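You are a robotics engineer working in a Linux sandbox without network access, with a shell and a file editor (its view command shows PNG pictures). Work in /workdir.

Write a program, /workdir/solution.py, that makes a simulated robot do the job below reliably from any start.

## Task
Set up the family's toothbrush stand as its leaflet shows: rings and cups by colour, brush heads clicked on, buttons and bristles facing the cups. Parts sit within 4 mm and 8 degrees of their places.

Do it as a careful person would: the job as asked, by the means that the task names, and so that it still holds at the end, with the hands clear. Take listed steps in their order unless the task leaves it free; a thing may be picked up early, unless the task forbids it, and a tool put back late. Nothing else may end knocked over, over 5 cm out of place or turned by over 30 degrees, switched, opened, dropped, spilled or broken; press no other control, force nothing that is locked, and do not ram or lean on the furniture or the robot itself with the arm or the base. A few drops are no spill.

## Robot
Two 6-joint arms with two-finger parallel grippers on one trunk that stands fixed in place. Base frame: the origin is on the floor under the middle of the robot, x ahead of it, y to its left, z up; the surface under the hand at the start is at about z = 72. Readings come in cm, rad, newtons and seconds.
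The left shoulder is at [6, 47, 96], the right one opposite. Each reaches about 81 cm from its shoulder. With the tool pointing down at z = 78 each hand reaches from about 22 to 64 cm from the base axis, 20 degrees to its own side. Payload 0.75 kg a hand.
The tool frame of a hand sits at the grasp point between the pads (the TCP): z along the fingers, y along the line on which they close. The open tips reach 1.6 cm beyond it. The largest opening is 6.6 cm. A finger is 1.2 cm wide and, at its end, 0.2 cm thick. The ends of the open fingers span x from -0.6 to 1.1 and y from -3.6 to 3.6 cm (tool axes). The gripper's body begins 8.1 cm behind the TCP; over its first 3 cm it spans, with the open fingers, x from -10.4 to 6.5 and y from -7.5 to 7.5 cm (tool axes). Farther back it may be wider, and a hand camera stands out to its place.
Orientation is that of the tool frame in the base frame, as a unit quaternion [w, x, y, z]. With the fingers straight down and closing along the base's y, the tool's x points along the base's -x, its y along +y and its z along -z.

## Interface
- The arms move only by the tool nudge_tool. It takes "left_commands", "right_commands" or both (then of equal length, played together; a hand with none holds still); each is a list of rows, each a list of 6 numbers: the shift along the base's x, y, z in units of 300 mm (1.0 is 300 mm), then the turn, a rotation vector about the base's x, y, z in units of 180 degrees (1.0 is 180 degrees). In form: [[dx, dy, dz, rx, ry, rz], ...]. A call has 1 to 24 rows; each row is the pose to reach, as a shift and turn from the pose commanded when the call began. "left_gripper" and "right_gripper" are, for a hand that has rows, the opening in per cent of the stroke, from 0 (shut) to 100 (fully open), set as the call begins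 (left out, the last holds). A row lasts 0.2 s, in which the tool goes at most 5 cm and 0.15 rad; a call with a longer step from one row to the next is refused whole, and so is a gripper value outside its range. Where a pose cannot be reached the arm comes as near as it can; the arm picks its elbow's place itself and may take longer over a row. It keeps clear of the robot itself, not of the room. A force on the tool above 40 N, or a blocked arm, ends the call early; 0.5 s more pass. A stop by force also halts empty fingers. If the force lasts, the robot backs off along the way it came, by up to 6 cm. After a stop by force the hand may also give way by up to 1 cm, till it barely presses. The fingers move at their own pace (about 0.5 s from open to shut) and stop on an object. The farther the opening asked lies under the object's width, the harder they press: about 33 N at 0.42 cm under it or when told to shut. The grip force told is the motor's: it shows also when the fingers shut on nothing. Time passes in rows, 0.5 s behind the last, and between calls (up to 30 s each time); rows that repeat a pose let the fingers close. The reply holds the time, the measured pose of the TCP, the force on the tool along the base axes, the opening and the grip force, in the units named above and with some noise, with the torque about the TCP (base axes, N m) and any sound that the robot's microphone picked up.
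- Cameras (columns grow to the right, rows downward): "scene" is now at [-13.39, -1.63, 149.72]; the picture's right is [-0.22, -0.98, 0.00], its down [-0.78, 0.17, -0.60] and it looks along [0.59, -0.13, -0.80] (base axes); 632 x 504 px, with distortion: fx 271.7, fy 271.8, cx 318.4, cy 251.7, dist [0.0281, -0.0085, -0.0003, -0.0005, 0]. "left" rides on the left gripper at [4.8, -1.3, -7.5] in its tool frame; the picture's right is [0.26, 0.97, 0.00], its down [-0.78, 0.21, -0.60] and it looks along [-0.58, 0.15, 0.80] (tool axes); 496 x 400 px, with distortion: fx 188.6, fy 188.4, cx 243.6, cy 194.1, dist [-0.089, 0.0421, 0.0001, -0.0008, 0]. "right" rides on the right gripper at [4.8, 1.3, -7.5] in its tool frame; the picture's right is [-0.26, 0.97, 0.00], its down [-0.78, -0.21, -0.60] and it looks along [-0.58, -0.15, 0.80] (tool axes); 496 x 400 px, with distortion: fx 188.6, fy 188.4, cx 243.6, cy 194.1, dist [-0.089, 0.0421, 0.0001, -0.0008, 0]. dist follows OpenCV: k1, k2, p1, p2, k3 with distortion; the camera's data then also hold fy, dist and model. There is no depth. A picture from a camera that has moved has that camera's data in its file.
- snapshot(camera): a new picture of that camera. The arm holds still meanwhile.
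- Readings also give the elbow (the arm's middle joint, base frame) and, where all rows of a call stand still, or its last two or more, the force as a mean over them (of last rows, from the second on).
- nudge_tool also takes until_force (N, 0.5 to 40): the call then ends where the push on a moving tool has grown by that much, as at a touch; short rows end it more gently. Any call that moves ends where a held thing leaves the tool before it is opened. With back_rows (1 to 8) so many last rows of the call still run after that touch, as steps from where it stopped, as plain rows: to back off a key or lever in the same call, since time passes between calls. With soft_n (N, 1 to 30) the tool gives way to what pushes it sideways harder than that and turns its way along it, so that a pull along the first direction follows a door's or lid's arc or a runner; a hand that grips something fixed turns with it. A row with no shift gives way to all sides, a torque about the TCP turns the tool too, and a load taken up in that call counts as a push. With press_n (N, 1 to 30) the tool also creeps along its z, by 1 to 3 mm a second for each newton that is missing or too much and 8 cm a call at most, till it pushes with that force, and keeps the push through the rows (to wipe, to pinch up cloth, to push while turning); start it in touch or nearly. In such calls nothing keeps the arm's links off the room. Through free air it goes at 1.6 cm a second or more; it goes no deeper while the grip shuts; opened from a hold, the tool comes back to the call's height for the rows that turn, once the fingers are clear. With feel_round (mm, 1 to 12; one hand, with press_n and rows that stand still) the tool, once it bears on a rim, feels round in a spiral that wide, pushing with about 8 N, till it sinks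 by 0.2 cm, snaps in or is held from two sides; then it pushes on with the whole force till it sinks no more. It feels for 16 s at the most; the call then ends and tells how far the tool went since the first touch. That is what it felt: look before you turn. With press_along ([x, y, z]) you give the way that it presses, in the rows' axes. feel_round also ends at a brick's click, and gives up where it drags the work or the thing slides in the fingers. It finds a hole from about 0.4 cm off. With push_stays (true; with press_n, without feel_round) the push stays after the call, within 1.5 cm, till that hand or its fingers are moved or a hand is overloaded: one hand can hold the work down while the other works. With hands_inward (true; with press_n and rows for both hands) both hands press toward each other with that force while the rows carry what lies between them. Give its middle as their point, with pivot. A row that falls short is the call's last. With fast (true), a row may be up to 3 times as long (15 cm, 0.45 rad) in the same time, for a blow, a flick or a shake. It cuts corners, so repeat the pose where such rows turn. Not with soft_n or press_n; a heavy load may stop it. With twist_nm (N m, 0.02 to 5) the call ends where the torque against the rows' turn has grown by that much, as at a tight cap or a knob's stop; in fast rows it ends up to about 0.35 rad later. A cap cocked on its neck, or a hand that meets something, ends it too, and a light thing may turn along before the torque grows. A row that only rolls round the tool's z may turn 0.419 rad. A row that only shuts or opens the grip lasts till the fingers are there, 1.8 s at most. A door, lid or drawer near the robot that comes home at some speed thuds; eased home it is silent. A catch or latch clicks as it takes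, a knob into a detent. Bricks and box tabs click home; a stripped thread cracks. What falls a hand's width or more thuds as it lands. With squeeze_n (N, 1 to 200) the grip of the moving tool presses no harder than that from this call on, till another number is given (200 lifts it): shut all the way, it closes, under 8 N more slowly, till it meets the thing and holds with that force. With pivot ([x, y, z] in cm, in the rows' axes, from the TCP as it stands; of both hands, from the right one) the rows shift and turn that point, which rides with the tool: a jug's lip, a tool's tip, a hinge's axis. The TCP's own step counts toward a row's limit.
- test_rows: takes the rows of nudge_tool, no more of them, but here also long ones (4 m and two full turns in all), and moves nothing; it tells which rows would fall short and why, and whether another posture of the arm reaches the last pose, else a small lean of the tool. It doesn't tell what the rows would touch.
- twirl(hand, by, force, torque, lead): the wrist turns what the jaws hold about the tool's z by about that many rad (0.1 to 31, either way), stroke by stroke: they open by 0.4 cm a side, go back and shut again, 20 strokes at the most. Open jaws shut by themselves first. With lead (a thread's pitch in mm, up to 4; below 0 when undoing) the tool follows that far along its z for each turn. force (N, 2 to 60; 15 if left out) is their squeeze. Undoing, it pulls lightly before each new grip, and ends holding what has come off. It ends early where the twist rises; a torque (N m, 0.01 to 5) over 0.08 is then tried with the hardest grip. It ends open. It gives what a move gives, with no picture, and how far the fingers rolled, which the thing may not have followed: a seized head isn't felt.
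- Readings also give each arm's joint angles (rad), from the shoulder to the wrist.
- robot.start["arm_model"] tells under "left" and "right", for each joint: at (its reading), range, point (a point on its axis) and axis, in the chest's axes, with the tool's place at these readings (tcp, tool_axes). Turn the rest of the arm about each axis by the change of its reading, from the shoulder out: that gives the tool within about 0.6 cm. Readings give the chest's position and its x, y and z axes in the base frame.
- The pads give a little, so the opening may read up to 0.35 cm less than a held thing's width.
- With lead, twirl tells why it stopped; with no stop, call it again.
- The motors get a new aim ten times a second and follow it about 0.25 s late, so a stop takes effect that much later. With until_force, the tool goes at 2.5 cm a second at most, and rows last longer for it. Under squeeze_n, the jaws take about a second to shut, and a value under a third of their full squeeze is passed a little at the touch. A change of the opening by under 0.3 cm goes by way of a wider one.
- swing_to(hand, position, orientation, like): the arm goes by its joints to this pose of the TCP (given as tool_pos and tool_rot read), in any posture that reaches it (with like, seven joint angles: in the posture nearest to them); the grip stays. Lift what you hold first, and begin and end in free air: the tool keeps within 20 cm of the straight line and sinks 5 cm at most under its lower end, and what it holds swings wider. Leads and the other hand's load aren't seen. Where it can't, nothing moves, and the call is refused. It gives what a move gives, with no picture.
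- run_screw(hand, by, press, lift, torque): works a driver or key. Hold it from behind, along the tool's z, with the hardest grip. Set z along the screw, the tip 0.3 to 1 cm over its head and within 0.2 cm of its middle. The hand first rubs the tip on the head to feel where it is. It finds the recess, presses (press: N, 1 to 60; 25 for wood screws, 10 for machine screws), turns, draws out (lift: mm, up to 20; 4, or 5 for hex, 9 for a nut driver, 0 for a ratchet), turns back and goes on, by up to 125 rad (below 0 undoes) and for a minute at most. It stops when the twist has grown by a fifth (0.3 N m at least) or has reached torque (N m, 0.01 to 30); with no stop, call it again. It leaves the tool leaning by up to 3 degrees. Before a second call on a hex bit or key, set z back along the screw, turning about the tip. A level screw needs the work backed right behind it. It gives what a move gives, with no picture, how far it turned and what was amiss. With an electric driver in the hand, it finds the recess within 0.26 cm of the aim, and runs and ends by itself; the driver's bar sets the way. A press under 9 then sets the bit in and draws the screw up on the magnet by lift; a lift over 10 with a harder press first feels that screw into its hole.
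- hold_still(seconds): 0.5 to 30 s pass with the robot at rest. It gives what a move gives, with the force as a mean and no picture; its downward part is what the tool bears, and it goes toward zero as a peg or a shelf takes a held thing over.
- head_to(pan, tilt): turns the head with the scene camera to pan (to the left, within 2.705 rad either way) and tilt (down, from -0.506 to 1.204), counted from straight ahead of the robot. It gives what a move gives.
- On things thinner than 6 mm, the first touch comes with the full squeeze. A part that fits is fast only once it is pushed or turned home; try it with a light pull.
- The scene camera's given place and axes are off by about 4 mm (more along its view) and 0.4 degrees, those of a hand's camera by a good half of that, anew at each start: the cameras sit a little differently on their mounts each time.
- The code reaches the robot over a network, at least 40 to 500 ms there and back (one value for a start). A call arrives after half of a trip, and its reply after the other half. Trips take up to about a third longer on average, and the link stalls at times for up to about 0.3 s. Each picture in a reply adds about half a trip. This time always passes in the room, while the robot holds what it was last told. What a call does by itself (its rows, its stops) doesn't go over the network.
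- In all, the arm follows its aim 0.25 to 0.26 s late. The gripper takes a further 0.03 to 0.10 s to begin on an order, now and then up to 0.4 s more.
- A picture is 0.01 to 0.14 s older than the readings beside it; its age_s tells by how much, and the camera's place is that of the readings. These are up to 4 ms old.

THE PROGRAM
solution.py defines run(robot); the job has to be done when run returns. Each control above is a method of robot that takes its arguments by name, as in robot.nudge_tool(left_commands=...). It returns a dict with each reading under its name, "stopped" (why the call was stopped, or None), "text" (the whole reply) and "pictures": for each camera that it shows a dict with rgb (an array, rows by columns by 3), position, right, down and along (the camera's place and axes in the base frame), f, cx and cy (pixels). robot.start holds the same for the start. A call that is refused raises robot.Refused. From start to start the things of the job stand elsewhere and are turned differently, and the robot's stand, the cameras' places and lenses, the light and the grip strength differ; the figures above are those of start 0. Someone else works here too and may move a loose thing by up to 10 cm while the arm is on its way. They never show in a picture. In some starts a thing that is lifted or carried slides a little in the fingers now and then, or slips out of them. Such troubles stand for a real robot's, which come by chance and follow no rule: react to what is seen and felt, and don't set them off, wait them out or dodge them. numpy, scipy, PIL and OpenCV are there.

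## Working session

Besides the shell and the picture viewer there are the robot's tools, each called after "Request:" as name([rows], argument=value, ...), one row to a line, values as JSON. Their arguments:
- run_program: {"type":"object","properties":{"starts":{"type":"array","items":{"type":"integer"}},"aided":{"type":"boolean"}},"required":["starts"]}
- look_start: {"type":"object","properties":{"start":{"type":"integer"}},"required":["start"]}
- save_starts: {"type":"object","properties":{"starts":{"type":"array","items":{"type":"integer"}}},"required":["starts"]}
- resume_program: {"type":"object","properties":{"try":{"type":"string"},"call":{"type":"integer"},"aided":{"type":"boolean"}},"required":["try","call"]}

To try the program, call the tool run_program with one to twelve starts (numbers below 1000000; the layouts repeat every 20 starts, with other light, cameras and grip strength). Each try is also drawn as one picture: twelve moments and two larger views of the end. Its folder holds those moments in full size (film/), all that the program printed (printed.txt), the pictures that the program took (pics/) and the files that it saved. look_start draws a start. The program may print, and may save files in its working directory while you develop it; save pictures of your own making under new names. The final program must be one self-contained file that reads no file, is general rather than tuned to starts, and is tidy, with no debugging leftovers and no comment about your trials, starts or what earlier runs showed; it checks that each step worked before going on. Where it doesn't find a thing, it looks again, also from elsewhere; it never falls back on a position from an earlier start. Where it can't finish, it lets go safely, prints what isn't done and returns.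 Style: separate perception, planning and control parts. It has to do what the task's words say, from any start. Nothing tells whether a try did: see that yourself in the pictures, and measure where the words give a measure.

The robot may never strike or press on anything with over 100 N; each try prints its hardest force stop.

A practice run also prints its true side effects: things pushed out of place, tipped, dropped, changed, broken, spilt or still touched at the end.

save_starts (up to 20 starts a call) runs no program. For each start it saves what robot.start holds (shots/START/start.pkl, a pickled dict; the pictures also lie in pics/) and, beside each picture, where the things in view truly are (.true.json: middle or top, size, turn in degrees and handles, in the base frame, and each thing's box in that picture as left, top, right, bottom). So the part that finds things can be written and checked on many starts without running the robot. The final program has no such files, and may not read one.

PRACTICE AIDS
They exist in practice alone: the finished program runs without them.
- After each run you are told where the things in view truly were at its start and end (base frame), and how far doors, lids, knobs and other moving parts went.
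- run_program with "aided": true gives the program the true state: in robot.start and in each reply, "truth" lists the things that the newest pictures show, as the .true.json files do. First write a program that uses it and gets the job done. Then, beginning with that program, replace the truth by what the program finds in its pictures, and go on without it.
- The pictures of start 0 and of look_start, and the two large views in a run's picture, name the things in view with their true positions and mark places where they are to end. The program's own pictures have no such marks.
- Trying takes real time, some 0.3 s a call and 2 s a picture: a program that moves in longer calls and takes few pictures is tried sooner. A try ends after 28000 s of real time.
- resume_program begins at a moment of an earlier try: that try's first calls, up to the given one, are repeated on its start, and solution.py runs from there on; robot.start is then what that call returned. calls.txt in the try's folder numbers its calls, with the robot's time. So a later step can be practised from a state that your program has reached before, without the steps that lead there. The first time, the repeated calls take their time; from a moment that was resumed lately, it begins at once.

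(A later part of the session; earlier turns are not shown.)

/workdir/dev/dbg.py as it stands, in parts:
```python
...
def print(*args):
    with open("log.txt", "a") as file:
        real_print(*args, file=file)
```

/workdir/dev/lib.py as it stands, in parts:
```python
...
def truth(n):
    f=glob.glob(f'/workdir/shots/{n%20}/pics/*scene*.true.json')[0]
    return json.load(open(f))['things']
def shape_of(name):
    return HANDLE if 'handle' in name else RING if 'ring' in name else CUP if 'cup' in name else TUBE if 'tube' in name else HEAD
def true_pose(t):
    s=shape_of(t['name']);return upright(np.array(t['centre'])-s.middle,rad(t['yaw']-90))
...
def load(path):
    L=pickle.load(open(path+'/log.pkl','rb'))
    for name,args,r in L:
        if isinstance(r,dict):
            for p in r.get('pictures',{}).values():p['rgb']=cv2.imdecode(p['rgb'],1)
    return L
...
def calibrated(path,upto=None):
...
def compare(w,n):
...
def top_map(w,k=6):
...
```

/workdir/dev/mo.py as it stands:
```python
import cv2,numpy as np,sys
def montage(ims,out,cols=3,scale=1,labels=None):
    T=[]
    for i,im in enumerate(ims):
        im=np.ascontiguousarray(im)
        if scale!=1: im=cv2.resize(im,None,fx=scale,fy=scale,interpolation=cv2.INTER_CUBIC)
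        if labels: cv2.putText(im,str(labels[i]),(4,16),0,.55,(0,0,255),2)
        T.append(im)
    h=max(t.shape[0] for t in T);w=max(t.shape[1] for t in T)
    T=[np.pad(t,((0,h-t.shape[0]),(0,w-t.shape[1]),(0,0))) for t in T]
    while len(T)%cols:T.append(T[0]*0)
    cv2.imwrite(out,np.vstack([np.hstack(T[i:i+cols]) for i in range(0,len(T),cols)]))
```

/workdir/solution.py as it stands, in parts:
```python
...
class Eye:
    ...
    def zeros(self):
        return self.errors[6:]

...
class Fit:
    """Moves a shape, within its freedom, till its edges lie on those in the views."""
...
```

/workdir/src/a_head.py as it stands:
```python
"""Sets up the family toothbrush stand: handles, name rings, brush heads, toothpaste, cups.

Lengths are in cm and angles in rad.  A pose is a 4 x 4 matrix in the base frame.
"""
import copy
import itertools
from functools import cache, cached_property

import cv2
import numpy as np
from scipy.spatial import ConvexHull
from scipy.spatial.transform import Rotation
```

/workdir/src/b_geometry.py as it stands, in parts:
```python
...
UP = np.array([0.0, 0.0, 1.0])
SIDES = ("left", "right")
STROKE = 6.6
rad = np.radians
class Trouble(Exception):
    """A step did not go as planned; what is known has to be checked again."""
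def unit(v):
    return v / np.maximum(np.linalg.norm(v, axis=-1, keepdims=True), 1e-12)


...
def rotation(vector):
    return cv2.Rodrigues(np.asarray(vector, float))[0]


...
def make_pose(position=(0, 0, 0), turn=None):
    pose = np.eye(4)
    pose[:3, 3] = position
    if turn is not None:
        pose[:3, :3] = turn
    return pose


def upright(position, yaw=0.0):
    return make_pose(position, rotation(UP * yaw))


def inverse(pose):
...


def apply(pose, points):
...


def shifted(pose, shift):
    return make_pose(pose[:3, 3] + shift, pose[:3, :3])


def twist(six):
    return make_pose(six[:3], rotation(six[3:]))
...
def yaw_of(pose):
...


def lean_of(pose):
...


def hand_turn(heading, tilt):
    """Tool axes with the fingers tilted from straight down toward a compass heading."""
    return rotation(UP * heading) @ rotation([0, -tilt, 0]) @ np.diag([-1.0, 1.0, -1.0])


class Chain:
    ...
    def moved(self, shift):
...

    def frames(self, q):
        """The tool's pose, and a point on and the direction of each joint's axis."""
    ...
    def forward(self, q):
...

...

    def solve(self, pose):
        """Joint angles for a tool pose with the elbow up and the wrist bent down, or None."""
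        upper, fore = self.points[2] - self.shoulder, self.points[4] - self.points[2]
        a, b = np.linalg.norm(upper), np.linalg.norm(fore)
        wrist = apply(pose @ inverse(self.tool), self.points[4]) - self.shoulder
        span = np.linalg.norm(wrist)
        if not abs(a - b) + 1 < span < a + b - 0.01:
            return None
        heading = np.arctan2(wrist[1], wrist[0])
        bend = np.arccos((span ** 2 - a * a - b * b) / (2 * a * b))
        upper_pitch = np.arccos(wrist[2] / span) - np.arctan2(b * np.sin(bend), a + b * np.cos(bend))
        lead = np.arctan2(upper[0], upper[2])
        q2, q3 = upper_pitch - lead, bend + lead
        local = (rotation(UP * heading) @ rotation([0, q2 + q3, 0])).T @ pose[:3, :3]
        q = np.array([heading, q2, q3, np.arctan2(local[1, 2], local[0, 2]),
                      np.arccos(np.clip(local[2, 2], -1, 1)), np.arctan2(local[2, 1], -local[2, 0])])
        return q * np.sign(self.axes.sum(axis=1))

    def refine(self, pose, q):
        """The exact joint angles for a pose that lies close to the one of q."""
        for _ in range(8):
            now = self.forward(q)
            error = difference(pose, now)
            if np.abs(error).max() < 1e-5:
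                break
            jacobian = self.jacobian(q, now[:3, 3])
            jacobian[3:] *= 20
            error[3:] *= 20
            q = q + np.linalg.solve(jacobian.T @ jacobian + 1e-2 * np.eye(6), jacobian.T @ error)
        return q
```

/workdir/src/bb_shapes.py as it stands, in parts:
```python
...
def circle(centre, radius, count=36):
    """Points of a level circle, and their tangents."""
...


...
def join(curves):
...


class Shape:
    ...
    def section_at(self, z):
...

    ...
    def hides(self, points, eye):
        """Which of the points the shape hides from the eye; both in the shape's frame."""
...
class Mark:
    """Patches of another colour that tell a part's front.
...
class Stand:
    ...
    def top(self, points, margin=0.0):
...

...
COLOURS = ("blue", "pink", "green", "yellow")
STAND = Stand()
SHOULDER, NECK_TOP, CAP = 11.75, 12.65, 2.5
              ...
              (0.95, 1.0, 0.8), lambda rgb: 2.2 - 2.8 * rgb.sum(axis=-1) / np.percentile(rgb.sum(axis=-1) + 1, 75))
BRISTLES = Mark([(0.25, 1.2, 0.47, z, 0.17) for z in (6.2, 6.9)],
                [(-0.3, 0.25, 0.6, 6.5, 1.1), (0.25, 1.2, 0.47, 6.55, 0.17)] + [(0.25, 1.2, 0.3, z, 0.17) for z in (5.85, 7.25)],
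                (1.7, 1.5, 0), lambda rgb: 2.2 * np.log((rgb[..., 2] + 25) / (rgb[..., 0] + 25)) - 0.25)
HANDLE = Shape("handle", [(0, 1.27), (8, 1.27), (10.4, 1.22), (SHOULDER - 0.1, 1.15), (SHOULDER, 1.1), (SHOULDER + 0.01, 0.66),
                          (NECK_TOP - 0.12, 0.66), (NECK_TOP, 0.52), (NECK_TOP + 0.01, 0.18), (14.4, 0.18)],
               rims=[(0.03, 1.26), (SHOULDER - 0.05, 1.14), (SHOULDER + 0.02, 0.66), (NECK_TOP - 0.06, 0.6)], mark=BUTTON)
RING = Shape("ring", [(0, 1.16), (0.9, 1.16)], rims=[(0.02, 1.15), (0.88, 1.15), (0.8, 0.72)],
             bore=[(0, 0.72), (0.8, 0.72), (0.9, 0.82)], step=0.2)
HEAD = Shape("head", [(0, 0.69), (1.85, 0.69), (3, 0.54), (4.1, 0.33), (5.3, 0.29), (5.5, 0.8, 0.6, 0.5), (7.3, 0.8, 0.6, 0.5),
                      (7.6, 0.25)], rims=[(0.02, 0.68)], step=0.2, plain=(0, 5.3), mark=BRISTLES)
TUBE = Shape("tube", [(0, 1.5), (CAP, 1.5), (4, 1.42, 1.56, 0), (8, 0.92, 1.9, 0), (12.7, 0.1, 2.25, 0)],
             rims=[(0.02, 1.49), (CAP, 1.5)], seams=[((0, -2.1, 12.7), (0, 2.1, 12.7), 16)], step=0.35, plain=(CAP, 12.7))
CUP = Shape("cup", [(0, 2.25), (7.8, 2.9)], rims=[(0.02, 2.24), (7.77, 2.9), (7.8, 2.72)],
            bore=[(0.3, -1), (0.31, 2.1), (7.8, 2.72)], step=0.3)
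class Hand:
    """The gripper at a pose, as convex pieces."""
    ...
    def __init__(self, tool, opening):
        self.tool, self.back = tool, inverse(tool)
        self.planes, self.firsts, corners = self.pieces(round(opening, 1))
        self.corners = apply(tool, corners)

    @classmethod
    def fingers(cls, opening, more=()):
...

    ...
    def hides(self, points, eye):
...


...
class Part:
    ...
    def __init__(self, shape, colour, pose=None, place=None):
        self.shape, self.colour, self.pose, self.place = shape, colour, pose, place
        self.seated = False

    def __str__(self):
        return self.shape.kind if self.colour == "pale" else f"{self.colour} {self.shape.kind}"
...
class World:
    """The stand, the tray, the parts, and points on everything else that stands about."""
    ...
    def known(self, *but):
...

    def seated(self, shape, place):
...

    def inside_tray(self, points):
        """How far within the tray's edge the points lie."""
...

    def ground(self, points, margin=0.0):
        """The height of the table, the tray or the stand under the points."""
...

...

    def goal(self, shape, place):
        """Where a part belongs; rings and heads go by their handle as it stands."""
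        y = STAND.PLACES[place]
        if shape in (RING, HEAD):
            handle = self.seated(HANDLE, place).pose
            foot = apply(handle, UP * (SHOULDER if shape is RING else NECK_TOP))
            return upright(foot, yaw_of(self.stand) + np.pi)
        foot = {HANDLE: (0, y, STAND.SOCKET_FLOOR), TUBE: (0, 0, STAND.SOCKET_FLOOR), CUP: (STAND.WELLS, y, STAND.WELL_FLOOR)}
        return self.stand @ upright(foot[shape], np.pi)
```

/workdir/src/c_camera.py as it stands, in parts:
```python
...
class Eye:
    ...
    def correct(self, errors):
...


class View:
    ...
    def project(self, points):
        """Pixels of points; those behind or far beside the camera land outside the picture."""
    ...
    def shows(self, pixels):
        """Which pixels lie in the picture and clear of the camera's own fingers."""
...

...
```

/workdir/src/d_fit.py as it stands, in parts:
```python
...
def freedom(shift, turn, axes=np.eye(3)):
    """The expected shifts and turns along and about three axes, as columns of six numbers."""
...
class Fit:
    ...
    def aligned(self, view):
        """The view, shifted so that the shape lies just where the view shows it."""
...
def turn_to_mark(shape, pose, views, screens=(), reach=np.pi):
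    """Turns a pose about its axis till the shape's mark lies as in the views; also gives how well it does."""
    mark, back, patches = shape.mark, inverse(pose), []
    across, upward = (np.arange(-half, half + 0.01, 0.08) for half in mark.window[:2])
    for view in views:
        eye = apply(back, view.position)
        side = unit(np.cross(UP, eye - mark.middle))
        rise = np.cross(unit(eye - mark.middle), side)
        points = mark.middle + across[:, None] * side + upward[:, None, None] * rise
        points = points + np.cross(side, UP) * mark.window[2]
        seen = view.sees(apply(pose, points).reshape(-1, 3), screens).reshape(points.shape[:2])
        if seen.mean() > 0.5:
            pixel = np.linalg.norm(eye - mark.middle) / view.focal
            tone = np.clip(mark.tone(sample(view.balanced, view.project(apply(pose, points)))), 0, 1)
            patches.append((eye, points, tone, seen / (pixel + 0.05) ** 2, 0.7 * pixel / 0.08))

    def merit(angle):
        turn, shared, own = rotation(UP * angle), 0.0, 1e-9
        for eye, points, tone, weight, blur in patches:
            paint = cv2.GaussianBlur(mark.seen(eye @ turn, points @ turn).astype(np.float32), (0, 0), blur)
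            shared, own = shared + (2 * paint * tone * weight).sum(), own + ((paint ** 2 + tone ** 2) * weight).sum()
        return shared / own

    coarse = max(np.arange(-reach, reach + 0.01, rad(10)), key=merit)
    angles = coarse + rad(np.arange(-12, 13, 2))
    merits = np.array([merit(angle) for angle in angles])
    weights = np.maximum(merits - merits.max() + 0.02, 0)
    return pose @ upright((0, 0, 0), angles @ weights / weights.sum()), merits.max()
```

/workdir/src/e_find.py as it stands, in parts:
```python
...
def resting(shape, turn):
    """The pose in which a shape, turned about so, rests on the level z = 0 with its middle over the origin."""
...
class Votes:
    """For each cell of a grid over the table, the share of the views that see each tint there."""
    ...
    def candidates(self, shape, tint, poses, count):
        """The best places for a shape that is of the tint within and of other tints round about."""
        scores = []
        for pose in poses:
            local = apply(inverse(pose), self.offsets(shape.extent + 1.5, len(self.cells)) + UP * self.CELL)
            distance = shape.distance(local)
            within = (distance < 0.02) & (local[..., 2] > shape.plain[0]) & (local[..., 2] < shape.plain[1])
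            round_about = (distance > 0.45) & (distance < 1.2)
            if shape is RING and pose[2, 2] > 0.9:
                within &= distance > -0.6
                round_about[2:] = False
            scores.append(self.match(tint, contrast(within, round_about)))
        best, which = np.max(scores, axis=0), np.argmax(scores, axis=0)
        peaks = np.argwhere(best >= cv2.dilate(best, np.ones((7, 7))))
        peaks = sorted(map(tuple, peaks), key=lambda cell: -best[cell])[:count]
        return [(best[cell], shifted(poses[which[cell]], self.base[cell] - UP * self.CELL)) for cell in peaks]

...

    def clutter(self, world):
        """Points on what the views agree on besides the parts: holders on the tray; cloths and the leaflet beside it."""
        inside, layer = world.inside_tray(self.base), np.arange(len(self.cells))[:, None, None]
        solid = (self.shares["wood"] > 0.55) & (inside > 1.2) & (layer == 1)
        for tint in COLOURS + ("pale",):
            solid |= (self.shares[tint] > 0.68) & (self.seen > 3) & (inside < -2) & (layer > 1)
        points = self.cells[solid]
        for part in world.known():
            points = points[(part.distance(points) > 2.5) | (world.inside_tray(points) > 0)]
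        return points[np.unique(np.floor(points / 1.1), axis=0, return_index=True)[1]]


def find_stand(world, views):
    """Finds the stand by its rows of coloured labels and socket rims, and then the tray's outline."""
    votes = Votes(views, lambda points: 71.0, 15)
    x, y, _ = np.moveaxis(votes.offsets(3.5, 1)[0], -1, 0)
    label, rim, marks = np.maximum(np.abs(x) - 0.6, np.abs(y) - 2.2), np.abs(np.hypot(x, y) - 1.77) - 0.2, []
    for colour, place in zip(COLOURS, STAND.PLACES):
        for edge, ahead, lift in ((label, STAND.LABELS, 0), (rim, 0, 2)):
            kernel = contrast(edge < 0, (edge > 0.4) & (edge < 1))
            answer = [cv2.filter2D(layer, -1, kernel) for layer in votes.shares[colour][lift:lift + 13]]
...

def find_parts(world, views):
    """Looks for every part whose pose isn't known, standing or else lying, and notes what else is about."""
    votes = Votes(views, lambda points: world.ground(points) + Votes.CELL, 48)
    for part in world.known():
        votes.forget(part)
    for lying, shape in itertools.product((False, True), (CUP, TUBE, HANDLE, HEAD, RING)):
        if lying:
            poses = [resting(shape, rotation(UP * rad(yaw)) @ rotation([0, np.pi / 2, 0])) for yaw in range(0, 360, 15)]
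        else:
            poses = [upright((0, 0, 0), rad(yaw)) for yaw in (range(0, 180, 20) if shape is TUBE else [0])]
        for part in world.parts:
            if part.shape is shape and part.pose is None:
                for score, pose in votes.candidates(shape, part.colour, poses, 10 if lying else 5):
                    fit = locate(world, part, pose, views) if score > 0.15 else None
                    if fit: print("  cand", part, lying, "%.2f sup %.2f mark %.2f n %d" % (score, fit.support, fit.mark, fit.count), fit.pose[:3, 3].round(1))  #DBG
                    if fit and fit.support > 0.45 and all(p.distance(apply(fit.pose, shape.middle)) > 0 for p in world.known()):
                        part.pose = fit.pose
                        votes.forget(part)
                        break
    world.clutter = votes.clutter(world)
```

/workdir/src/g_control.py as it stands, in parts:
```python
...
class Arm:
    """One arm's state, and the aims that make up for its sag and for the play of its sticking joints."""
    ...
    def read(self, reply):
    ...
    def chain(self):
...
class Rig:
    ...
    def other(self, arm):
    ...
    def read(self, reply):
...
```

```bash
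cd /workdir && export OMP_NUM_THREADS=1 OPENBLAS_NUM_THREADS=1 && python3 - <<'E'
p='/workdir/src/bb_shapes.py';s=open(p).read()
a=s.index('BRISTLES = Mark');b=s.index('HANDLE = Shape')
s=s[:a]+'''BRISTLES = Mark([(0.33, 1.2, 0.45, z, 0.17) for z in (6.2, 6.9)],
                [(-0.3, 0.33, 0.6, 6.5, 1.1), (0.33, 1.2, 0.45, 6.55, 0.17)] + [(0.33, 1.2, 0.27, z, 0.17) for z in (5.85, 7.25)],
                (1.7, 1.5, 0), lambda rgb: 4.2 * np.log((rgb[..., 2] + 25) / (rgb[..., 0] + 25)) - 0.46)
'''+s[b:]
open(p,'w').write(s)
p='/workdir/src/d_fit.py';s=open(p).read()
s=s.replace("0.7 * pixel / 0.08","0.6 * pixel / 0.08")
open(p,'w').write(s)
E
cat > dev/t29.py <<'E'
exec(open('/workdir/dev/lib.py').read())
st,arms,V=calibrated('runs/011_start14');A=arms['left'];v0=V[0];A.eye.correct(np.zeros(15));v0.blocked
G=np.array([(x,y,z) for x in range(25,76,4) for y in range(-48,49,4) for z in (73,81)],float)
Wt=np.where((G[:,0]<66)&(np.abs(G[:,1])<39),1,.3)
mirror=np.array([np.argmin(np.linalg.norm(G-g*[1,-1,1],axis=1)) for g in G]);M=np.diag([1,-1,1.])
def pose_of(c):return make_pose(c[:3],hand_turn(rad(c[3]),rad(c[4]))@rotation(UP*rad(c[5])))
def info(T):
    v=v0.moved(0,0);v.pose=T@A.eye.seat;v.position=v.pose[:3,3];s=v.shows(v.project(G));d=G-v.position;r=np.linalg.norm(d,axis=1);d/=r[:,None]
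    w=s*np.minimum(1,(28/r)**2)*np.clip(-d[:,2]*1.5,0,1);I=(np.eye(3)-d[:,:,None]*d[:,None])*w[:,None,None]
    return I+M@I[mirror]@M
rng=np.random.default_rng(1);C=[]
while len(C)<1500:
    c=np.array([rng.integers(24,66),rng.integers(10,48),rng.choice([97,98,100,103]),rng.integers(-20,16)*5,rng.integers(-3,10)*5,rng.choice([0,0,0,90,-90,180,45,-45])],float)
    T=pose_of(c);q=A.chain.solve(T)
    if q is None or q[4]<.35 or q[4]>1.9 or abs(q[3])>1.2 or abs(q[5])>2.4:continue
    if np.linalg.norm(A.chain.frames(q)[1][4]-A.chain.shoulder)>59:continue
    h=Hand(T,6.6).corners
    if h[:,1].min()<4 or h[:,2].min()<95.2:continue
    C.append((c,q,info(T)))
base=info(A.chain.forward(A.home))+.12*np.eye(3)
val=lambda I:Wt@np.log(np.linalg.det(I))/Wt.sum()
S=[]
for it in range(9+18):
    if len(S)==9:S.pop(0)
    I=base+sum(C[i][2] for i in S);S.append(max((i for i in range(len(C)) if i not in S),key=lambda i:val(I+C[i][2])))
print(val(base+sum(C[i][2] for i in S)),'old',val(base+sum(info(pose_of(np.r_[c,0])) for c in [(50,15,94,10,20),(54,24,95,-35,30),(43,14,93,-50,40),(30,13,92,-15,35),(31,20,95,45,0),(40,36,97,40,5),(42,38,97,-70,10),(30,34,98,-5,0)])))
from itertools import permutations
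Q=np.array([A.home]+[C[i][1] for i in S]);Dm=np.abs(Q[:,None]-Q[None]).max(2)
o=min(permutations(range(1,10)),key=lambda p:Dm[(0,)+p,p+(0,)].sum())
for k in o:print(tuple(map(int,C[S[k-1]][0])),Q[k].round(2))
for a,b in zip((0,)+o,o+(0,)):
    h=np.vstack([Hand(A.chain.forward(q),6.6).corners for q in np.linspace(Q[a],Q[b],12)]);print(h.min(0)[1:].round(1),end=' ')
E
python3 dev/t29.py
```

```text
3.658514135298605 old 2.035618126682365
(58, 15, 98, -90, 40, 180) [0.35 0.79 0.77 0.67 1.36 1.85]
(63, 24, 100, -55, 45, 180) [0.23 0.54 1.18 0.65 0.89 2.13]
(47, 19, 98, -60, 45, 180) [0.43 0.15 1.86 0.8  0.6  1.98]
(41, 24, 100, -40, -15, 45) [ 0.59  0.4   1.24 -0.03  1.76 -0.89]
(49, 39, 98, -100, 30, 0) [-0.04  0.34  1.47  0.51  1.47 -1.87]
(48, 41, 98, 70, 10, 180) [ 0.22  0.23  1.55 -0.18  1.34 -1.66]
(43, 13, 97, -10, 40, 180) [ 0.92  0.22  1.75 -0.69  0.75 -1.98]
(38, 39, 98, -95, -10, 0) [ 0.35 -0.03  1.89 -0.17  1.33 -1.27]
(26, 25, 98, 15, 20, 90) [ 1.06 -0.23  2.13 -0.37  1.17 -0.12]
[ 6.  96.4] [13.3 96.4] [15.7 95.6] [ 9.1 94.4] [ 9.1 95.7] [26.2 95.1] [ 6.2 95.1] [ 6.2 95. ] [11.1 95.3] [ 7.2 95.3] 
```

```bash
cd /workdir && export OMP_NUM_THREADS=1 OPENBLAS_NUM_THREADS=1
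python3 - <<'E'
p='/workdir/src/b_geometry.py';s=open(p).read()
a=s.index('    def solve(self, pose):');b=s.index('    def refine(self')
s=s[:a]+'''    def solve(self, poses):
        """Joint angles for tool poses, with the elbow up and the wrist bent down; NaN out of reach."""
        upper, fore = self.points[2] - self.shoulder, self.points[4] - self.points[2]
        a, b, lead = np.linalg.norm(upper), np.linalg.norm(fore), np.arctan2(upper[0], upper[2])
        wrist = poses[..., :3, :] @ (inverse(self.tool) @ np.r_[self.points[4], 1]) - self.shoulder
        span = np.linalg.norm(wrist, axis=-1)
        span = np.where((span > 12) & (span < a + b - 0.01), span, np.nan)
        heading = np.arctan2(wrist[..., 1], wrist[..., 0])
        bend = np.arccos((span ** 2 - a * a - b * b) / (2 * a * b))
        pitch = np.arccos(wrist[..., 2] / span) - np.arctan2(b * np.sin(bend), a + b * np.cos(bend))
        cos, sin = np.cos(heading)[..., None], np.sin(heading)[..., None]
        x, y = cos * poses[..., 0, :] + sin * poses[..., 1, :], cos * poses[..., 1, :] - sin * poses[..., 0, :]
        cos, sin = np.cos(pitch + bend)[..., None], np.sin(pitch + bend)[..., None]
        x, z = cos * x - sin * poses[..., 2, :], sin * x + cos * poses[..., 2, :]
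        q = [heading, pitch - lead, bend + lead, np.arctan2(y[..., 2], x[..., 2]),
             np.arccos(np.clip(z[..., 2], -1, 1)), np.arctan2(z[..., 1], -z[..., 0])]
        return np.stack(q, -1) * np.sign(self.axes.sum(axis=1))

    def strain(self, q):
        """How near joint angles come to a stretched arm, a straight wrist or a limit; infinite if too near."""
        upper = self.points[2] - self.shoulder
        room = np.stack([q[..., 2] - np.arctan2(upper[0], upper[2]) - 0.25, q[..., 4] - 0.2, 2.0 - np.abs(q[..., 3]),
                         (q - self.limits[:, 0]).min(axis=-1) - 0.1, (self.limits[:, 1] - q).min(axis=-1) - 0.1], -1)
        cost = (np.maximum(1 - room / 0.45, 0) ** 2).sum(axis=-1) * 3 + 0.15 * q[..., 3] ** 2
        return np.where((room > 0).all(axis=-1), cost, np.inf)

'''+s[b:]
s=s.replace('''def shifted(pose, shift):
    return make_pose(pose[:3, 3] + shift, pose[:3, :3])
''','''def shifted(pose, shift):
    pose = pose.copy()
    pose[..., :3, 3] += shift
    return pose
''')
s=s.replace('''def hand_turn(heading, tilt):
    """Tool axes with the fingers tilted from straight down toward a compass heading."""
    return rotation(UP * heading) @ rotation([0, -tilt, 0]) @ np.diag([-1.0, 1.0, -1.0])''','''def hand_turn(heading, tilt, roll=0.0):
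    """Tool axes with the fingers tilted from straight down toward a compass heading."""
    return rotation(UP * heading) @ rotation([0, -tilt, 0]) @ np.diag([-1.0, 1.0, -1.0]) @ rotation(UP * roll)''')
open(p,'w').write(s)

p='/workdir/src/e_find.py';s=open(p).read()
a=s.index('    def clutter(self, world):');b=s.index('def find_stand')
s=s[:a]+'''    def clutter(self, world):
        """Points on what else stands about: holders on the tray, cloths beside it and the leaflet behind it."""
        inside, local = world.inside_tray(self.base), apply(inverse(world.stand), self.base)
        holders = (self.shares["wood"][1] > 0.5) & (inside > 1.2) & ~np.isfinite(STAND.top(local, 1.0))
        cloths = (sum(self.shares[tint][2] for tint in COLOURS) > 0.72) & (inside < -1)
        leaflet = (self.shares["pale"][1] > 0.7) & (inside < -2) & (local[..., 0] > 5) & (np.abs(local[..., 1]) < 20)
        for part in world.known():
            cloths &= part.distance(self.cells[2]) > 2
            leaflet &= part.distance(self.cells[1]) > 1.5
        leaflet = cv2.morphologyEx(leaflet.astype(np.uint8), cv2.MORPH_OPEN, np.ones((1, 9))) > 0
        leaflet &= ~np.roll(leaflet, 1, axis=0)
        lean = UP + 0.2 * world.stand[:3, 0]
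        points = np.vstack([self.cells[1][holders], self.cells[5][cloths]] + [self.base[leaflet] + lean * z for z in range(22)])
        return points[np.unique(np.floor(points / 0.9), axis=0, return_index=True)[1]]


'''+s[b:]
s=s.replace("np.ones((7, 7))))","np.ones((7, 7))))").replace("world.ground(points) + Votes.CELL, 48)","world.ground(points) + Votes.CELL, 34)")
s=s.replace('''def find_parts(world, views):''','''def locate_held(part, tool, views, screens, doubt=0.35):
    """Fits a part between the fingers, where it may have slid along the pads or swung about their axis."""
    columns = freedom((doubt, 0.08, doubt), (0.012, 0.35 * doubt, 0.012), tool[:3, :3])
    if part.shape is TUBE:
        columns = np.c_[columns, np.r_[0, 0, 0, 0.1 * part.pose[:3, 2]]]
    return Fit(part.shape, part.pose, views, columns, pivot=apply(tool, (0.3, 0, 0.6)), screens=screens)


def locate_goal(world, part, views, screens):
    """Where the part's place is by these views, and the views aligned on what bears it."""
    if part.shape in (RING, HEAD):
        handle = world.seated(HANDLE, part.place)
        others = [s for s in screens if s is not handle]
        fit = Fit(HANDLE, handle.pose, views, freedom(0.25, (0.008, 0.008, 0)), screens=others)
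        goal = world.goal(part.shape, part.place, fit.pose)
    else:
        pivot = world.goal(part.shape, part.place)[:3, 3]
        fit = Fit(STAND, world.stand, views, freedom(0.25, (0, 0, 0.006)), pivot=pivot, screens=screens)
        goal = world.goal(part.shape, part.place, fit.pose)
    print("   goal fit %.2f n %d spread %.2f" % (fit.support, fit.count, fit.spread), (goal - world.goal(part.shape, part.place))[:3, 3].round(2), [s.round(2) for s in fit.slips.values()])  #DBG
    if fit.support < 0.3:
        raise Trouble(f"the place of the {part} isn't seen")
    return goal, [fit.aligned(view) for view in views]


def find_parts(world, views):''')
open(p,'w').write(s)

p='/workdir/src/bb_shapes.py';s=open(p).read()
a=s.index('    def goal(self, shape, place):')
s=s[:a]+'''    def goal(self, shape, place, bearer=None):
        """Where a part belongs, by the pose of what bears it: its handle or else the stand."""
        if shape in (RING, HEAD):
            handle = self.seated(HANDLE, place).pose if bearer is None else bearer
            return upright(apply(handle, UP * (SHOULDER if shape is RING else NECK_TOP)), yaw_of(self.stand) + np.pi)
        y = STAND.PLACES[place]
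        foot = {HANDLE: (0, y, STAND.SOCKET_FLOOR), TUBE: (0, 0, STAND.SOCKET_FLOOR), CUP: (STAND.WELLS, y, STAND.WELL_FLOOR)}
        return (self.stand if bearer is None else bearer) @ upright(foot[shape], np.pi)
'''
s=s.replace('''        self.seated = False

''','''        self.seated, self.troubles = False, 0

''')
s=s.replace('''        self.corners = apply(tool, corners)

''','''        self.corners, self.opening = apply(tool, corners), opening

    def balls(self):
        """Balls (x, y, z, radius) that cover the hand."""
        balls = [(0.3, side * (self.opening / 2 + y), z, r) for side in (-1, 1) for y, z, r in ((0.3, 0, 1.6), (1, -3, 2.3), (1.5, -6.5, 3))]
        balls = np.array(balls + [(0, y, -10, 4.3) for y in (-5, 0, 5)] + [(4.6, 0, -9, 3.9), (-6, 0, -12, 4.5), (-10, 0, -12, 4.5), (0, 0, -15, 4.5)])
        return np.c_[apply(self.tool, balls[:, :3]), balls[:, 3]]

''')
open(p,'w').write(s)
p='/workdir/src/a_head.py';s=open(p).read()
s=s.replace('import itertools\n','import itertools\nfrom collections import namedtuple\n')
open(p,'w').write(s)
E
cat > src/f_plan.py <<'E'


# ======================================================================================
# Planning
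# ======================================================================================

# heights: where on its axis a part is held, best first.  bites: how far along the fingers that point lies.
# spare: how much wider than the part the fingers open.  depth: how far it goes into or onto its place.
Grip = namedtuple("Grip", "heights bites spare squeeze depth symmetry")
GRIPS = {HANDLE: Grip((6.0, 4.5, 10.2), (0.3, 0.9), 2.4, 200, 2.0, 360),
         RING: Grip((0.85, 0.5), (1.0,), 1.8, 200, 2.65, 10),
         HEAD: Grip((1.6, 2.6), (0.5, 1.15), 2.4, 200, 1.75, 360),
         TUBE: Grip((4.5, 3.4), (0.3, 0.9), 2.6, 18, 2.0, 180),
         CUP: Grip((6.3, 4.5), (0.3,), 1.2, 18, 0.6, 10)}
LIFT = 3.4
Access = namedtuple("Access", "cost grasp away opening")
Transfer = namedtuple("Transfer", "cost arm part goal pick place final")


def width_at(shape, grasp):
    """How wide a part is between the fingers of a grasp."""
    depth, width, _ = shape.section_at(apply(grasp, (0.3, 0, 0.6))[2])
    return 2 * np.hypot(depth * grasp[0, 1], width * grasp[1, 1])


@cache
def grasps_of(shape):
    """Tool poses in a part's frame, what each costs, and its kind: grasps that the part's symmetry makes alike."""
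    grip, poses, costs, kinds = GRIPS[shape], [], [], {}
    options = itertools.product(enumerate(grip.heights), enumerate(grip.bites), (0, 15, 25, 35, 42, 50, 58, 66, 75, 90, 105, 120),
                                (0, 180), range(0, 360, 10))
    for (high, height), (deep, bite), tilt, roll, heading in options:
        poses.append(make_pose(UP * height, hand_turn(rad(heading), rad(tilt), rad(roll))) @ make_pose((-0.3, 0, -bite)))
        costs.append(high + 1.5 * deep + ((tilt - 38) / 22) ** 2 + roll / 90)
        kinds.setdefault((height, bite, tilt, roll, heading % grip.symmetry), []).append(len(poses) - 1)
    return np.array(poses), np.array(costs), np.array(list(kinds.values()))


def arm_balls(chain, q):
    _, points, _ = chain.frames(q)
    centres = np.vstack([np.linspace(chain.shoulder, points[2], 6), np.linspace(points[2], points[4], 8)[1:]])
    return np.c_[centres, np.full(len(centres), 4.0)]


class Space:
    """What one arm has to keep clear of, as balls."""

    def __init__(self, world, arm, other=None, without=()):
        self.world, self.arm, self.chain = world, arm, arm.chain
        points = np.vstack([part.cloud for part in world.known(arm.part, *without)] + [world.clutter])
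        self.balls = np.c_[points, np.full(len(points), 0.45)]
        if other:
            self.avoid(np.vstack([Hand(other.tool, other.opening).balls(), arm_balls(other.chain, other.joints)]))

    def avoid(self, balls):
        self.balls = np.vstack([self.balls, balls + [0, 0, 0, 1.5]])

    def gap(self, q, opening, load=None, target=None):
        """The room round the arm, up to 2 cm.  load: a shape and its pose in the hand.  target: points between the fingers."""
        hand = Hand(self.chain.forward(q), opening)
        gaps = [2.0, (hand.corners[:, 2] - self.world.ground(hand.corners, 0.3)).min() * 2 - 0.1]
        local = apply(hand.back, self.balls[:, :3])
        near = (np.abs(local - [-3, 0, -7.2]) - [9.5, 7.5, 8.8]).max(axis=1) < self.balls[:, 3] + 2
        if near.any():
            gaps.append((hand.distance(self.balls[near, :3]) - self.balls[near, 3]).min())
        if target is not None:
            gaps.append((hand.distance(target).min() - 0.15) * 4)
        if load and min(gaps) > 0:
            shape, pose = load[0], hand.tool @ load[1]
            near = np.linalg.norm(self.balls[:, :3] - apply(pose, shape.middle), axis=1) < shape.extent + self.balls[:, 3] + 2
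            if near.any():
                gaps.append((shape.distance(apply(inverse(pose), self.balls[near, :3])) - self.balls[near, 3]).min())
            cloud = apply(pose, shape.cloud)
            gaps.append((cloud[:, 2] - self.world.ground(cloud, 1.0)).min() - 0.3)
        links = arm_balls(self.chain, q)[6:]
        high = self.balls[self.balls[:, 2] + self.balls[:, 3] > links[:, 2].min() - 6]
        if len(high) and min(gaps) > 0:
            gaps.append((cdist(links[:, :3], high[:, :3]) - links[:, 3:] - high[:, 3]).min())
        return min(gaps)

    def line_gap(self, tool, shift, opening, target=None):
        """The least room on a straight way from a tool pose."""
        least = 2.0
        for share in np.linspace(1, 0, int(np.linalg.norm(shift) / 1.2) + 2)[:-1]:
            q = self.chain.solve(shifted(tool, shift * share))
            least = min(least, self.gap(q, opening, target=target) if self.chain.strain(q) < np.inf else -1)
            if least < 0:
                break
        return least

    def access(self, shape, pose, grasp):
        """How the hand gets to a grasp on a part at pose, or away from it; None if it can't."""
        tool, target, width = pose @ grasp, apply(pose, shape.cloud), width_at(shape, grasp)
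        q, best = self.chain.solve(tool), None
        opening = min(STROKE, width + GRIPS[shape].spare)
        if self.gap(q, opening) < 0.3:
            opening = min(opening, width + 1.0)
        room = self.gap(q, opening, target=target)
        if room > 0:
            room = min(room, self.line_gap(tool, UP * LIFT, width))
        back = -tool[:3, 2]
        for extra, way in ((0, back), (0.2, UP), (0.3, unit(back * [1, 1, 0] + UP * 0.3))) if room > 0 else ():
            away = way * (3.5 + 1.1 * shape.radius)
            least = min(room, self.line_gap(tool, away, opening, target))
            if least > 0 and self.gap(self.chain.solve(shifted(tool, away)), opening, target=target) > 0.5:
                cost = extra + 3 * max(1 - least, 0) ** 2
                best = best if best and best.cost <= cost else Access(cost, grasp, away, opening)
                if least == room:
                    break
        return best

    def raised(self, q, level):
        """The joint angles with the tool lifted to a level, and drawn in as far as that needs."""
        tool = self.chain.forward(q)
        inward = unit((self.chain.shoulder - tool[:3, 3]) * [1, 1, 0])
        tries = self.chain.solve(np.array([shifted(tool, UP * max(level - tool[2, 3], 0) + inward * d) for d in range(0, 16, 2)]))
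        good = tries[self.chain.strain(tries) < np.inf]
        return good[0] if len(good) else q

    def route(self, goal, opening, load=None):
        """Joint waypoints to the goal, over as low a way as is clear; None if none is found."""
        start, chain = self.arm.joints, self.chain
        ends = np.array([chain.forward(q)[:3, 3] for q in (start, goal)])
        leeway = np.minimum([self.gap(q, opening, load) for q in (start, goal)], 0.5) - 0.15

        @cache
        def clear(a, b):
            count = int((np.abs(np.subtract(a, b)) * [60, 60, 45, 20, 22, 12]).sum() / 1.5) + 2
            for q in np.random.default_rng(0).permutation(np.linspace(a, b, count)):
                apart = np.linalg.norm(ends - chain.forward(q)[:3, 3], axis=1)
                if self.gap(q, opening, load) < min(1.2, (leeway + 0.2 * apart).min()):
                    return False
            return True

        def ways():
            yield []
            levels = ends[:, 2].min() + np.array([3, 6, 9, 12, 15, 19, 24])
            for level in levels:
                yield [self.raised(start, level), self.raised(goal, level)]
            chance = np.random.default_rng(1)
            for _ in range(150):
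                first, last = (self.raised(q, chance.choice(levels)) for q in (start, goal))
                middle = self.raised((first + last) / 2 + chance.normal(size=6) * 0.2, chance.choice(levels))
                if chain.strain(middle) < np.inf:
                    yield [first, middle, last]

        for way in ways():
            corners = [tuple(q) for q in [start] + way + [goal]]
            if all(clear(a, b) for a, b in zip(corners, corners[1:])):
                return [np.array(b) for a, b in zip(corners, corners[1:]) if np.abs(np.subtract(a, b)).max() > 1e-3] or [goal]
        return None


class Site:
    """The grasps that one arm has on a part at one pose, worked out as they are asked for."""

    def __init__(self, space, shape, pose):
        self.space, self.shape, self.pose, self.known = space, shape, pose, {}
        self.grasps, costs, self.kinds = grasps_of(shape)
        if lean_of(pose) > 1:
            self.pose = pose
        tools, chain = pose @ self.grasps, space.chain
        strain = np.maximum(*(chain.strain(chain.solve(shifted(tools, UP * z))) for z in (0, LIFT + 1.5)))
        slant = np.abs(tools[:, 2, 1])
        self.costs = np.where((slant < 0.4) & (tools[:, 2, 2] < -0.05), strain + costs / 2 + 30 * slant ** 2, np.inf)
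        self.bounds = self.costs[self.kinds].min(axis=1)

    def best(self, kind):
        if kind not in self.known:
            best = None
            for i in sorted(self.kinds[kind], key=lambda i: self.costs[i]):
                if self.costs[i] >= (best.cost - 0.1 if best else np.inf):
                    break
                access = self.space.access(self.shape, self.pose, self.grasps[i])
                if access and (not best or access.cost + self.costs[i] < best.cost):
                    best = access._replace(cost=access.cost + self.costs[i])
            self.known[kind] = best
        return self.known[kind]


class Planner:
    """Plans how to take one part nearer to its place."""

    def __init__(self, world, arms, part):
        self.world, self.part, self.shape = world, part, part.shape
        self.spaces = [Space(world, arm, without=[part]) for arm in arms]
        self.here = self.sites(part.pose)

    def sites(self, pose):
        return [Site(space, self.shape, pose) for space in self.spaces]

    def link(self, starts, ends, final=False):
        """The cheapest transfer by one arm between two poses, or None."""
        best = None
        options = [(bound, i, kind) for i in range(len(starts))
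                   for kind, bound in enumerate(starts[i].bounds + ends[i].bounds) if bound < np.inf]
        for bound, i, kind in sorted(options):
            if best and bound > best.cost - 0.2:
                break
            pick = starts[i].best(kind)
            place = pick and ends[i].best(kind)
            if place and (not best or pick.cost + place.cost < best.cost):
                best = Transfer(pick.cost + place.cost, starts[i].space.arm, self.part, ends[i].pose, pick, place, final)
        return best

    def spots(self, toward, room, count=10):
        """Free places on the tray, roomy ones on the way to a point first."""
        world, half = self.world, self.world.tray_size
        grid = apply(world.tray, [(x, y, 0) for x in np.arange(-half[0], half[0]) for y in np.arange(-half[1], half[1])])
        grid = grid[(world.inside_tray(grid) > room + 0.8) & ~np.isfinite(STAND.top(apply(inverse(world.stand), grid), room + 1.5))]
        free = cdist(grid[:, :2], self.spaces[0].balls[:, :2]).min(axis=1) - room
        cost = 0.1 * np.linalg.norm(grid - toward, axis=1) + 0.04 * np.linalg.norm(grid - self.part.middle, axis=1) - np.minimum(free, 4.5)
        cost[free < 1.0] = np.inf
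        for _ in range(count):
            if len(cost) and cost.min() < np.inf:
                spot = grid[cost.argmin()]
                cost[np.linalg.norm(grid - spot, axis=1) < 4] = np.inf
                yield spot

    def standing(self, goal):
        """Poses in which the part may be stood on the tray, turned as nearly as at its goal as can be."""
        spots = list(self.spots(goal[:3, 3], self.shape.radius))
        for yaw in sorted(range(-180, 180, 40), key=abs) if GRIPS[self.shape].symmetry > 10 else [0]:
            for spot in spots[:10 if abs(yaw) < 30 else 4]:
                yield upright(spot, yaw_of(goal) + rad(yaw))

    def direct(self, goal):
        return self.link(self.here, self.sites(goal), final=True)

    def staged(self, goal):
        """A transfer to a pose on the tray from which the goal is easier to reach."""
        there, best, fallback, found = self.sites(goal), None, None, 0
        for pose in self.standing(goal):
            sites = self.sites(pose)
            first = self.link(self.here, sites)
            second = first and self.link(sites, there)
            fallback = fallback or first
            if second:
                found += 1
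                best = min(best or first._replace(cost=np.inf), first._replace(cost=first.cost + second.cost), key=lambda t: t.cost)
                if found == 3:
                    break
        return best or fallback and fallback._replace(cost=fallback.cost + 30)


def plan_watch(space, focus, azimuth, points, screens):
    """Joint angles from which an arm's camera sees the points, about square to a view from that azimuth; best first."""
    seat, options = space.arm.eye.seat, []
    for turn, distance, elevation in itertools.product(range(-150, 151, 10), (14, 17, 21, 26, 33), (15, 27, 40)):
        heading = azimuth + rad(turn) + np.pi
        eye = focus + distance * (rotation(UP * heading) @ [-np.cos(rad(elevation)), 0, np.sin(rad(elevation))])
        axes = hand_turn(heading, rad(76 - elevation))
        cost = distance / 6 + 4 * (1 - abs(np.sin(rad(turn)))) + ((elevation - 25) / 20) ** 2
        options.append((cost, make_pose(eye - axes @ seat[:3, 3], axes), eye))
    joints = space.chain.solve(np.array([tool for _, tool, _ in options]))
    costs = space.chain.strain(joints) / 3 + [cost for cost, _, _ in options]
    good = []
    for i in np.argsort(costs)[:np.isfinite(costs).sum()]:
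        if len(good) < 15 and space.gap(joints[i], STROKE) > 1.0:
            hidden = np.any([screen.hides(points, options[i][2]) for screen in screens], axis=0)
            good.append((costs[i] + 6 * hidden.mean(), i))
    return [joints[i] for _, i in sorted(good)]
E
sed -i 's/from scipy.spatial.transform import Rotation/from scipy.spatial.distance import cdist\nfrom scipy.spatial.transform import Rotation/' src/a_head.py
cat > dev/t30.py <<'E'
exec(open('/workdir/dev/lib.py').read())
st=pickle.load(open('shots/0/start.pkl','rb'));arms=[Arm(s,st) for s in SIDES]
def true_world(n):
    w=World();T=truth(n);off=np.array([t['centre'] for t in T if 'handle' in t['name']]).mean(0)-[54.75,.875,80.1];off[2]=0
    w.stand=upright(np.array([57.2,.9,75.2])+off);w.tray=w.stand@make_pose((-12.7,0,-2.3));w.tray_size=np.array([16.3,28.4])
    T=T+[dict(name='brush head',centre=np.array([38.4,-9.8,76.7])+off,yaw=-100)]
    for t in T:
        sh=shape_of(t['name']);p=next((p for p in w.parts if p.shape is sh and p.pose is None and (p.colour=='pale' or p.colour in t['name'])),None)
        if p is None:continue
        p.pose=true_pose(t)
        if p.pose[2,3]<71.5:p.pose=shifted(resting(sh,rotation(UP*rad({11:-125,13:-84,14:0}[n]))@rotation([0,np.pi/2,0])),np.r_[t['centre'][:2],72])
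        if sh is HANDLE:w.clutter=np.vstack([w.clutter,circle(p.pose[:3,3]+UP*.9,1.7,14)[0]])
    w.clutter=np.vstack([w.clutter,circle(np.array([33,-24.7,73.8])+off,1.9,14)[0],[[66+.2*z,y,72+z]+off for z in range(22) for y in range(-14,16)]])
    return w
def ang(T):
    z=T[:3,2];return 'h%.0f t%.0f%s'%(np.degrees(np.arctan2(-T[0,1],T[1,1])),np.degrees(np.arccos(-z[2])),'F' if T[2,0]>.05 else '')
if __name__=='__main__':
  for n in map(int,sys.argv[1:]):
    w=true_world(n);out=[];t0=time.time()
    for shape in (HANDLE,RING,HEAD,TUBE,CUP):
        for place in ((0,) if shape is TUBE else (1,2,0,3)):
            for leg in range(3):
                goal=w.goal(shape,place);P=[p for p in w.parts if p.shape is shape and not p.seated and p.place in(None,place)]
                PL=[Planner(w,arms,p) for p in P]
                tr=min(filter(None,[pl.direct(goal) for pl in PL]),key=lambda t:t.cost+.1*np.linalg.norm(t.part.middle-goal[:3,3]),default=None)
                if not tr or tr.cost>9:tr=min(filter(None,[tr,PL[0].staged(goal)]),key=lambda t:t.cost,default=None)
                if not tr:out.append('%s%d NONE'%(shape.kind,place));P[0].pose=goal;P[0].seated=True;P[0].place=place;break
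                out.append('%s%d %s%s %.1f'%(shape.kind[:2],place,tr.arm.side[0],'' if tr.final else '*',tr.cost)+(' [%s>%s]'%(ang(tr.part.pose@tr.pick.grasp),ang(tr.goal@tr.place.grasp)) if len(sys.argv)<4 else ''))
                tr.part.pose=tr.goal
                if tr.final:tr.part.seated=True;tr.part.place=place;break
    print(n,'%.0fs'%(time.time()-t0),' | '.join(out),flush=True)
E
python3 dev/t30.py 0 5
```

```text
0 54s ha1 l 1.4 [h-75 t35>h-60 t35] | ha2 r 1.5 [h85 t35>h30 t35] | ha0 l 0.8 [h15 t35>h-10 t35] | ha3 r 1.2 [h-0 t25>h40 t25] | ri1 l 6.0 [h11 t25>h-30 t25] | ri2 r 8.3 [h-3 t25>h40 t25] | ri0 l 2.4 [h-1 t25>h-30 t25] | ri3 r 5.2 [h28 t25>h30 t25] | he1 l 3.2 [h-10 t35>h-30 t35] | he2 r 5.7 [h30 t50>h60 t50] | he0 l 3.5 [h-20 t35>h-70 t35] | he3 r 7.3 [h-40 t50>h-30 t50] | tu0 r* 10.0 [h96 t15>h-10 t15] | tu0 l 8.5 [h-30 t50>h-10 t50] | cu1 l 0.4 [h60 t35>h-10 t35] | cu2 l 2.0 [h84 t35>h-50 t35] | cu0 r* 1.4 [h-72 t35>h80 t35] | cu0 l 0.5 [h-0 t35>h-70 t35] | cu3 r 0.5 [h-51 t35>h70 t35]
5 59s ha1 r 4.1 [h85 t42>h30 t42] | ha2 r 1.6 [h-30 t35>h10 t35] | ha0 l 5.3 [h-65 t42>h-50 t42] | ha3 l* 3.1 [h-35 t35>h-80 t35] | ha3 r 0.7 [h-20 t35>h-0 t35] | ri1 l* 12.4 [h-39 t15>h-50 t15] | ri1 r 6.9 [h20 t42>h30 t42] | ri2 r 5.3 [h-34 t25>h30 t25] | ri0 r* 12.7 [h151 t15>h60 t15] | ri0 l 7.0 [h-10 t42>h-30 t42] | ri3 r 4.8 [h117 t25>h30 t25] | he1 r 4.9 [h20 t50>h50 t50] | he2 r 3.6 [h10 t50>h-10 t50] | he0 r* 9.5 [h150 t25>h80 t25] | he0 l 6.1 [h-80 t50>h-60 t50] | he3 r 4.2 [h-40 t35>h-30 t35] | tu0 r* 5.0 [h-53 t35>h90 t35] | tu0 r 4.7 [h-20 t50>h-0 t50] | cu1 r 2.7 [h64 t35>h20 t35] | cu2 l* 1.5 [h20 t35>h-30 t35] | cu2 r 0.6 [h80 t35>h-0 t35] | cu0 r* 2.9 [h-74 t35>h10 t35] | cu0 l 2.5 [h-20 t42>h-70 t42] | cu3 r 0.4 [h150 t35>h70 t35]
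```

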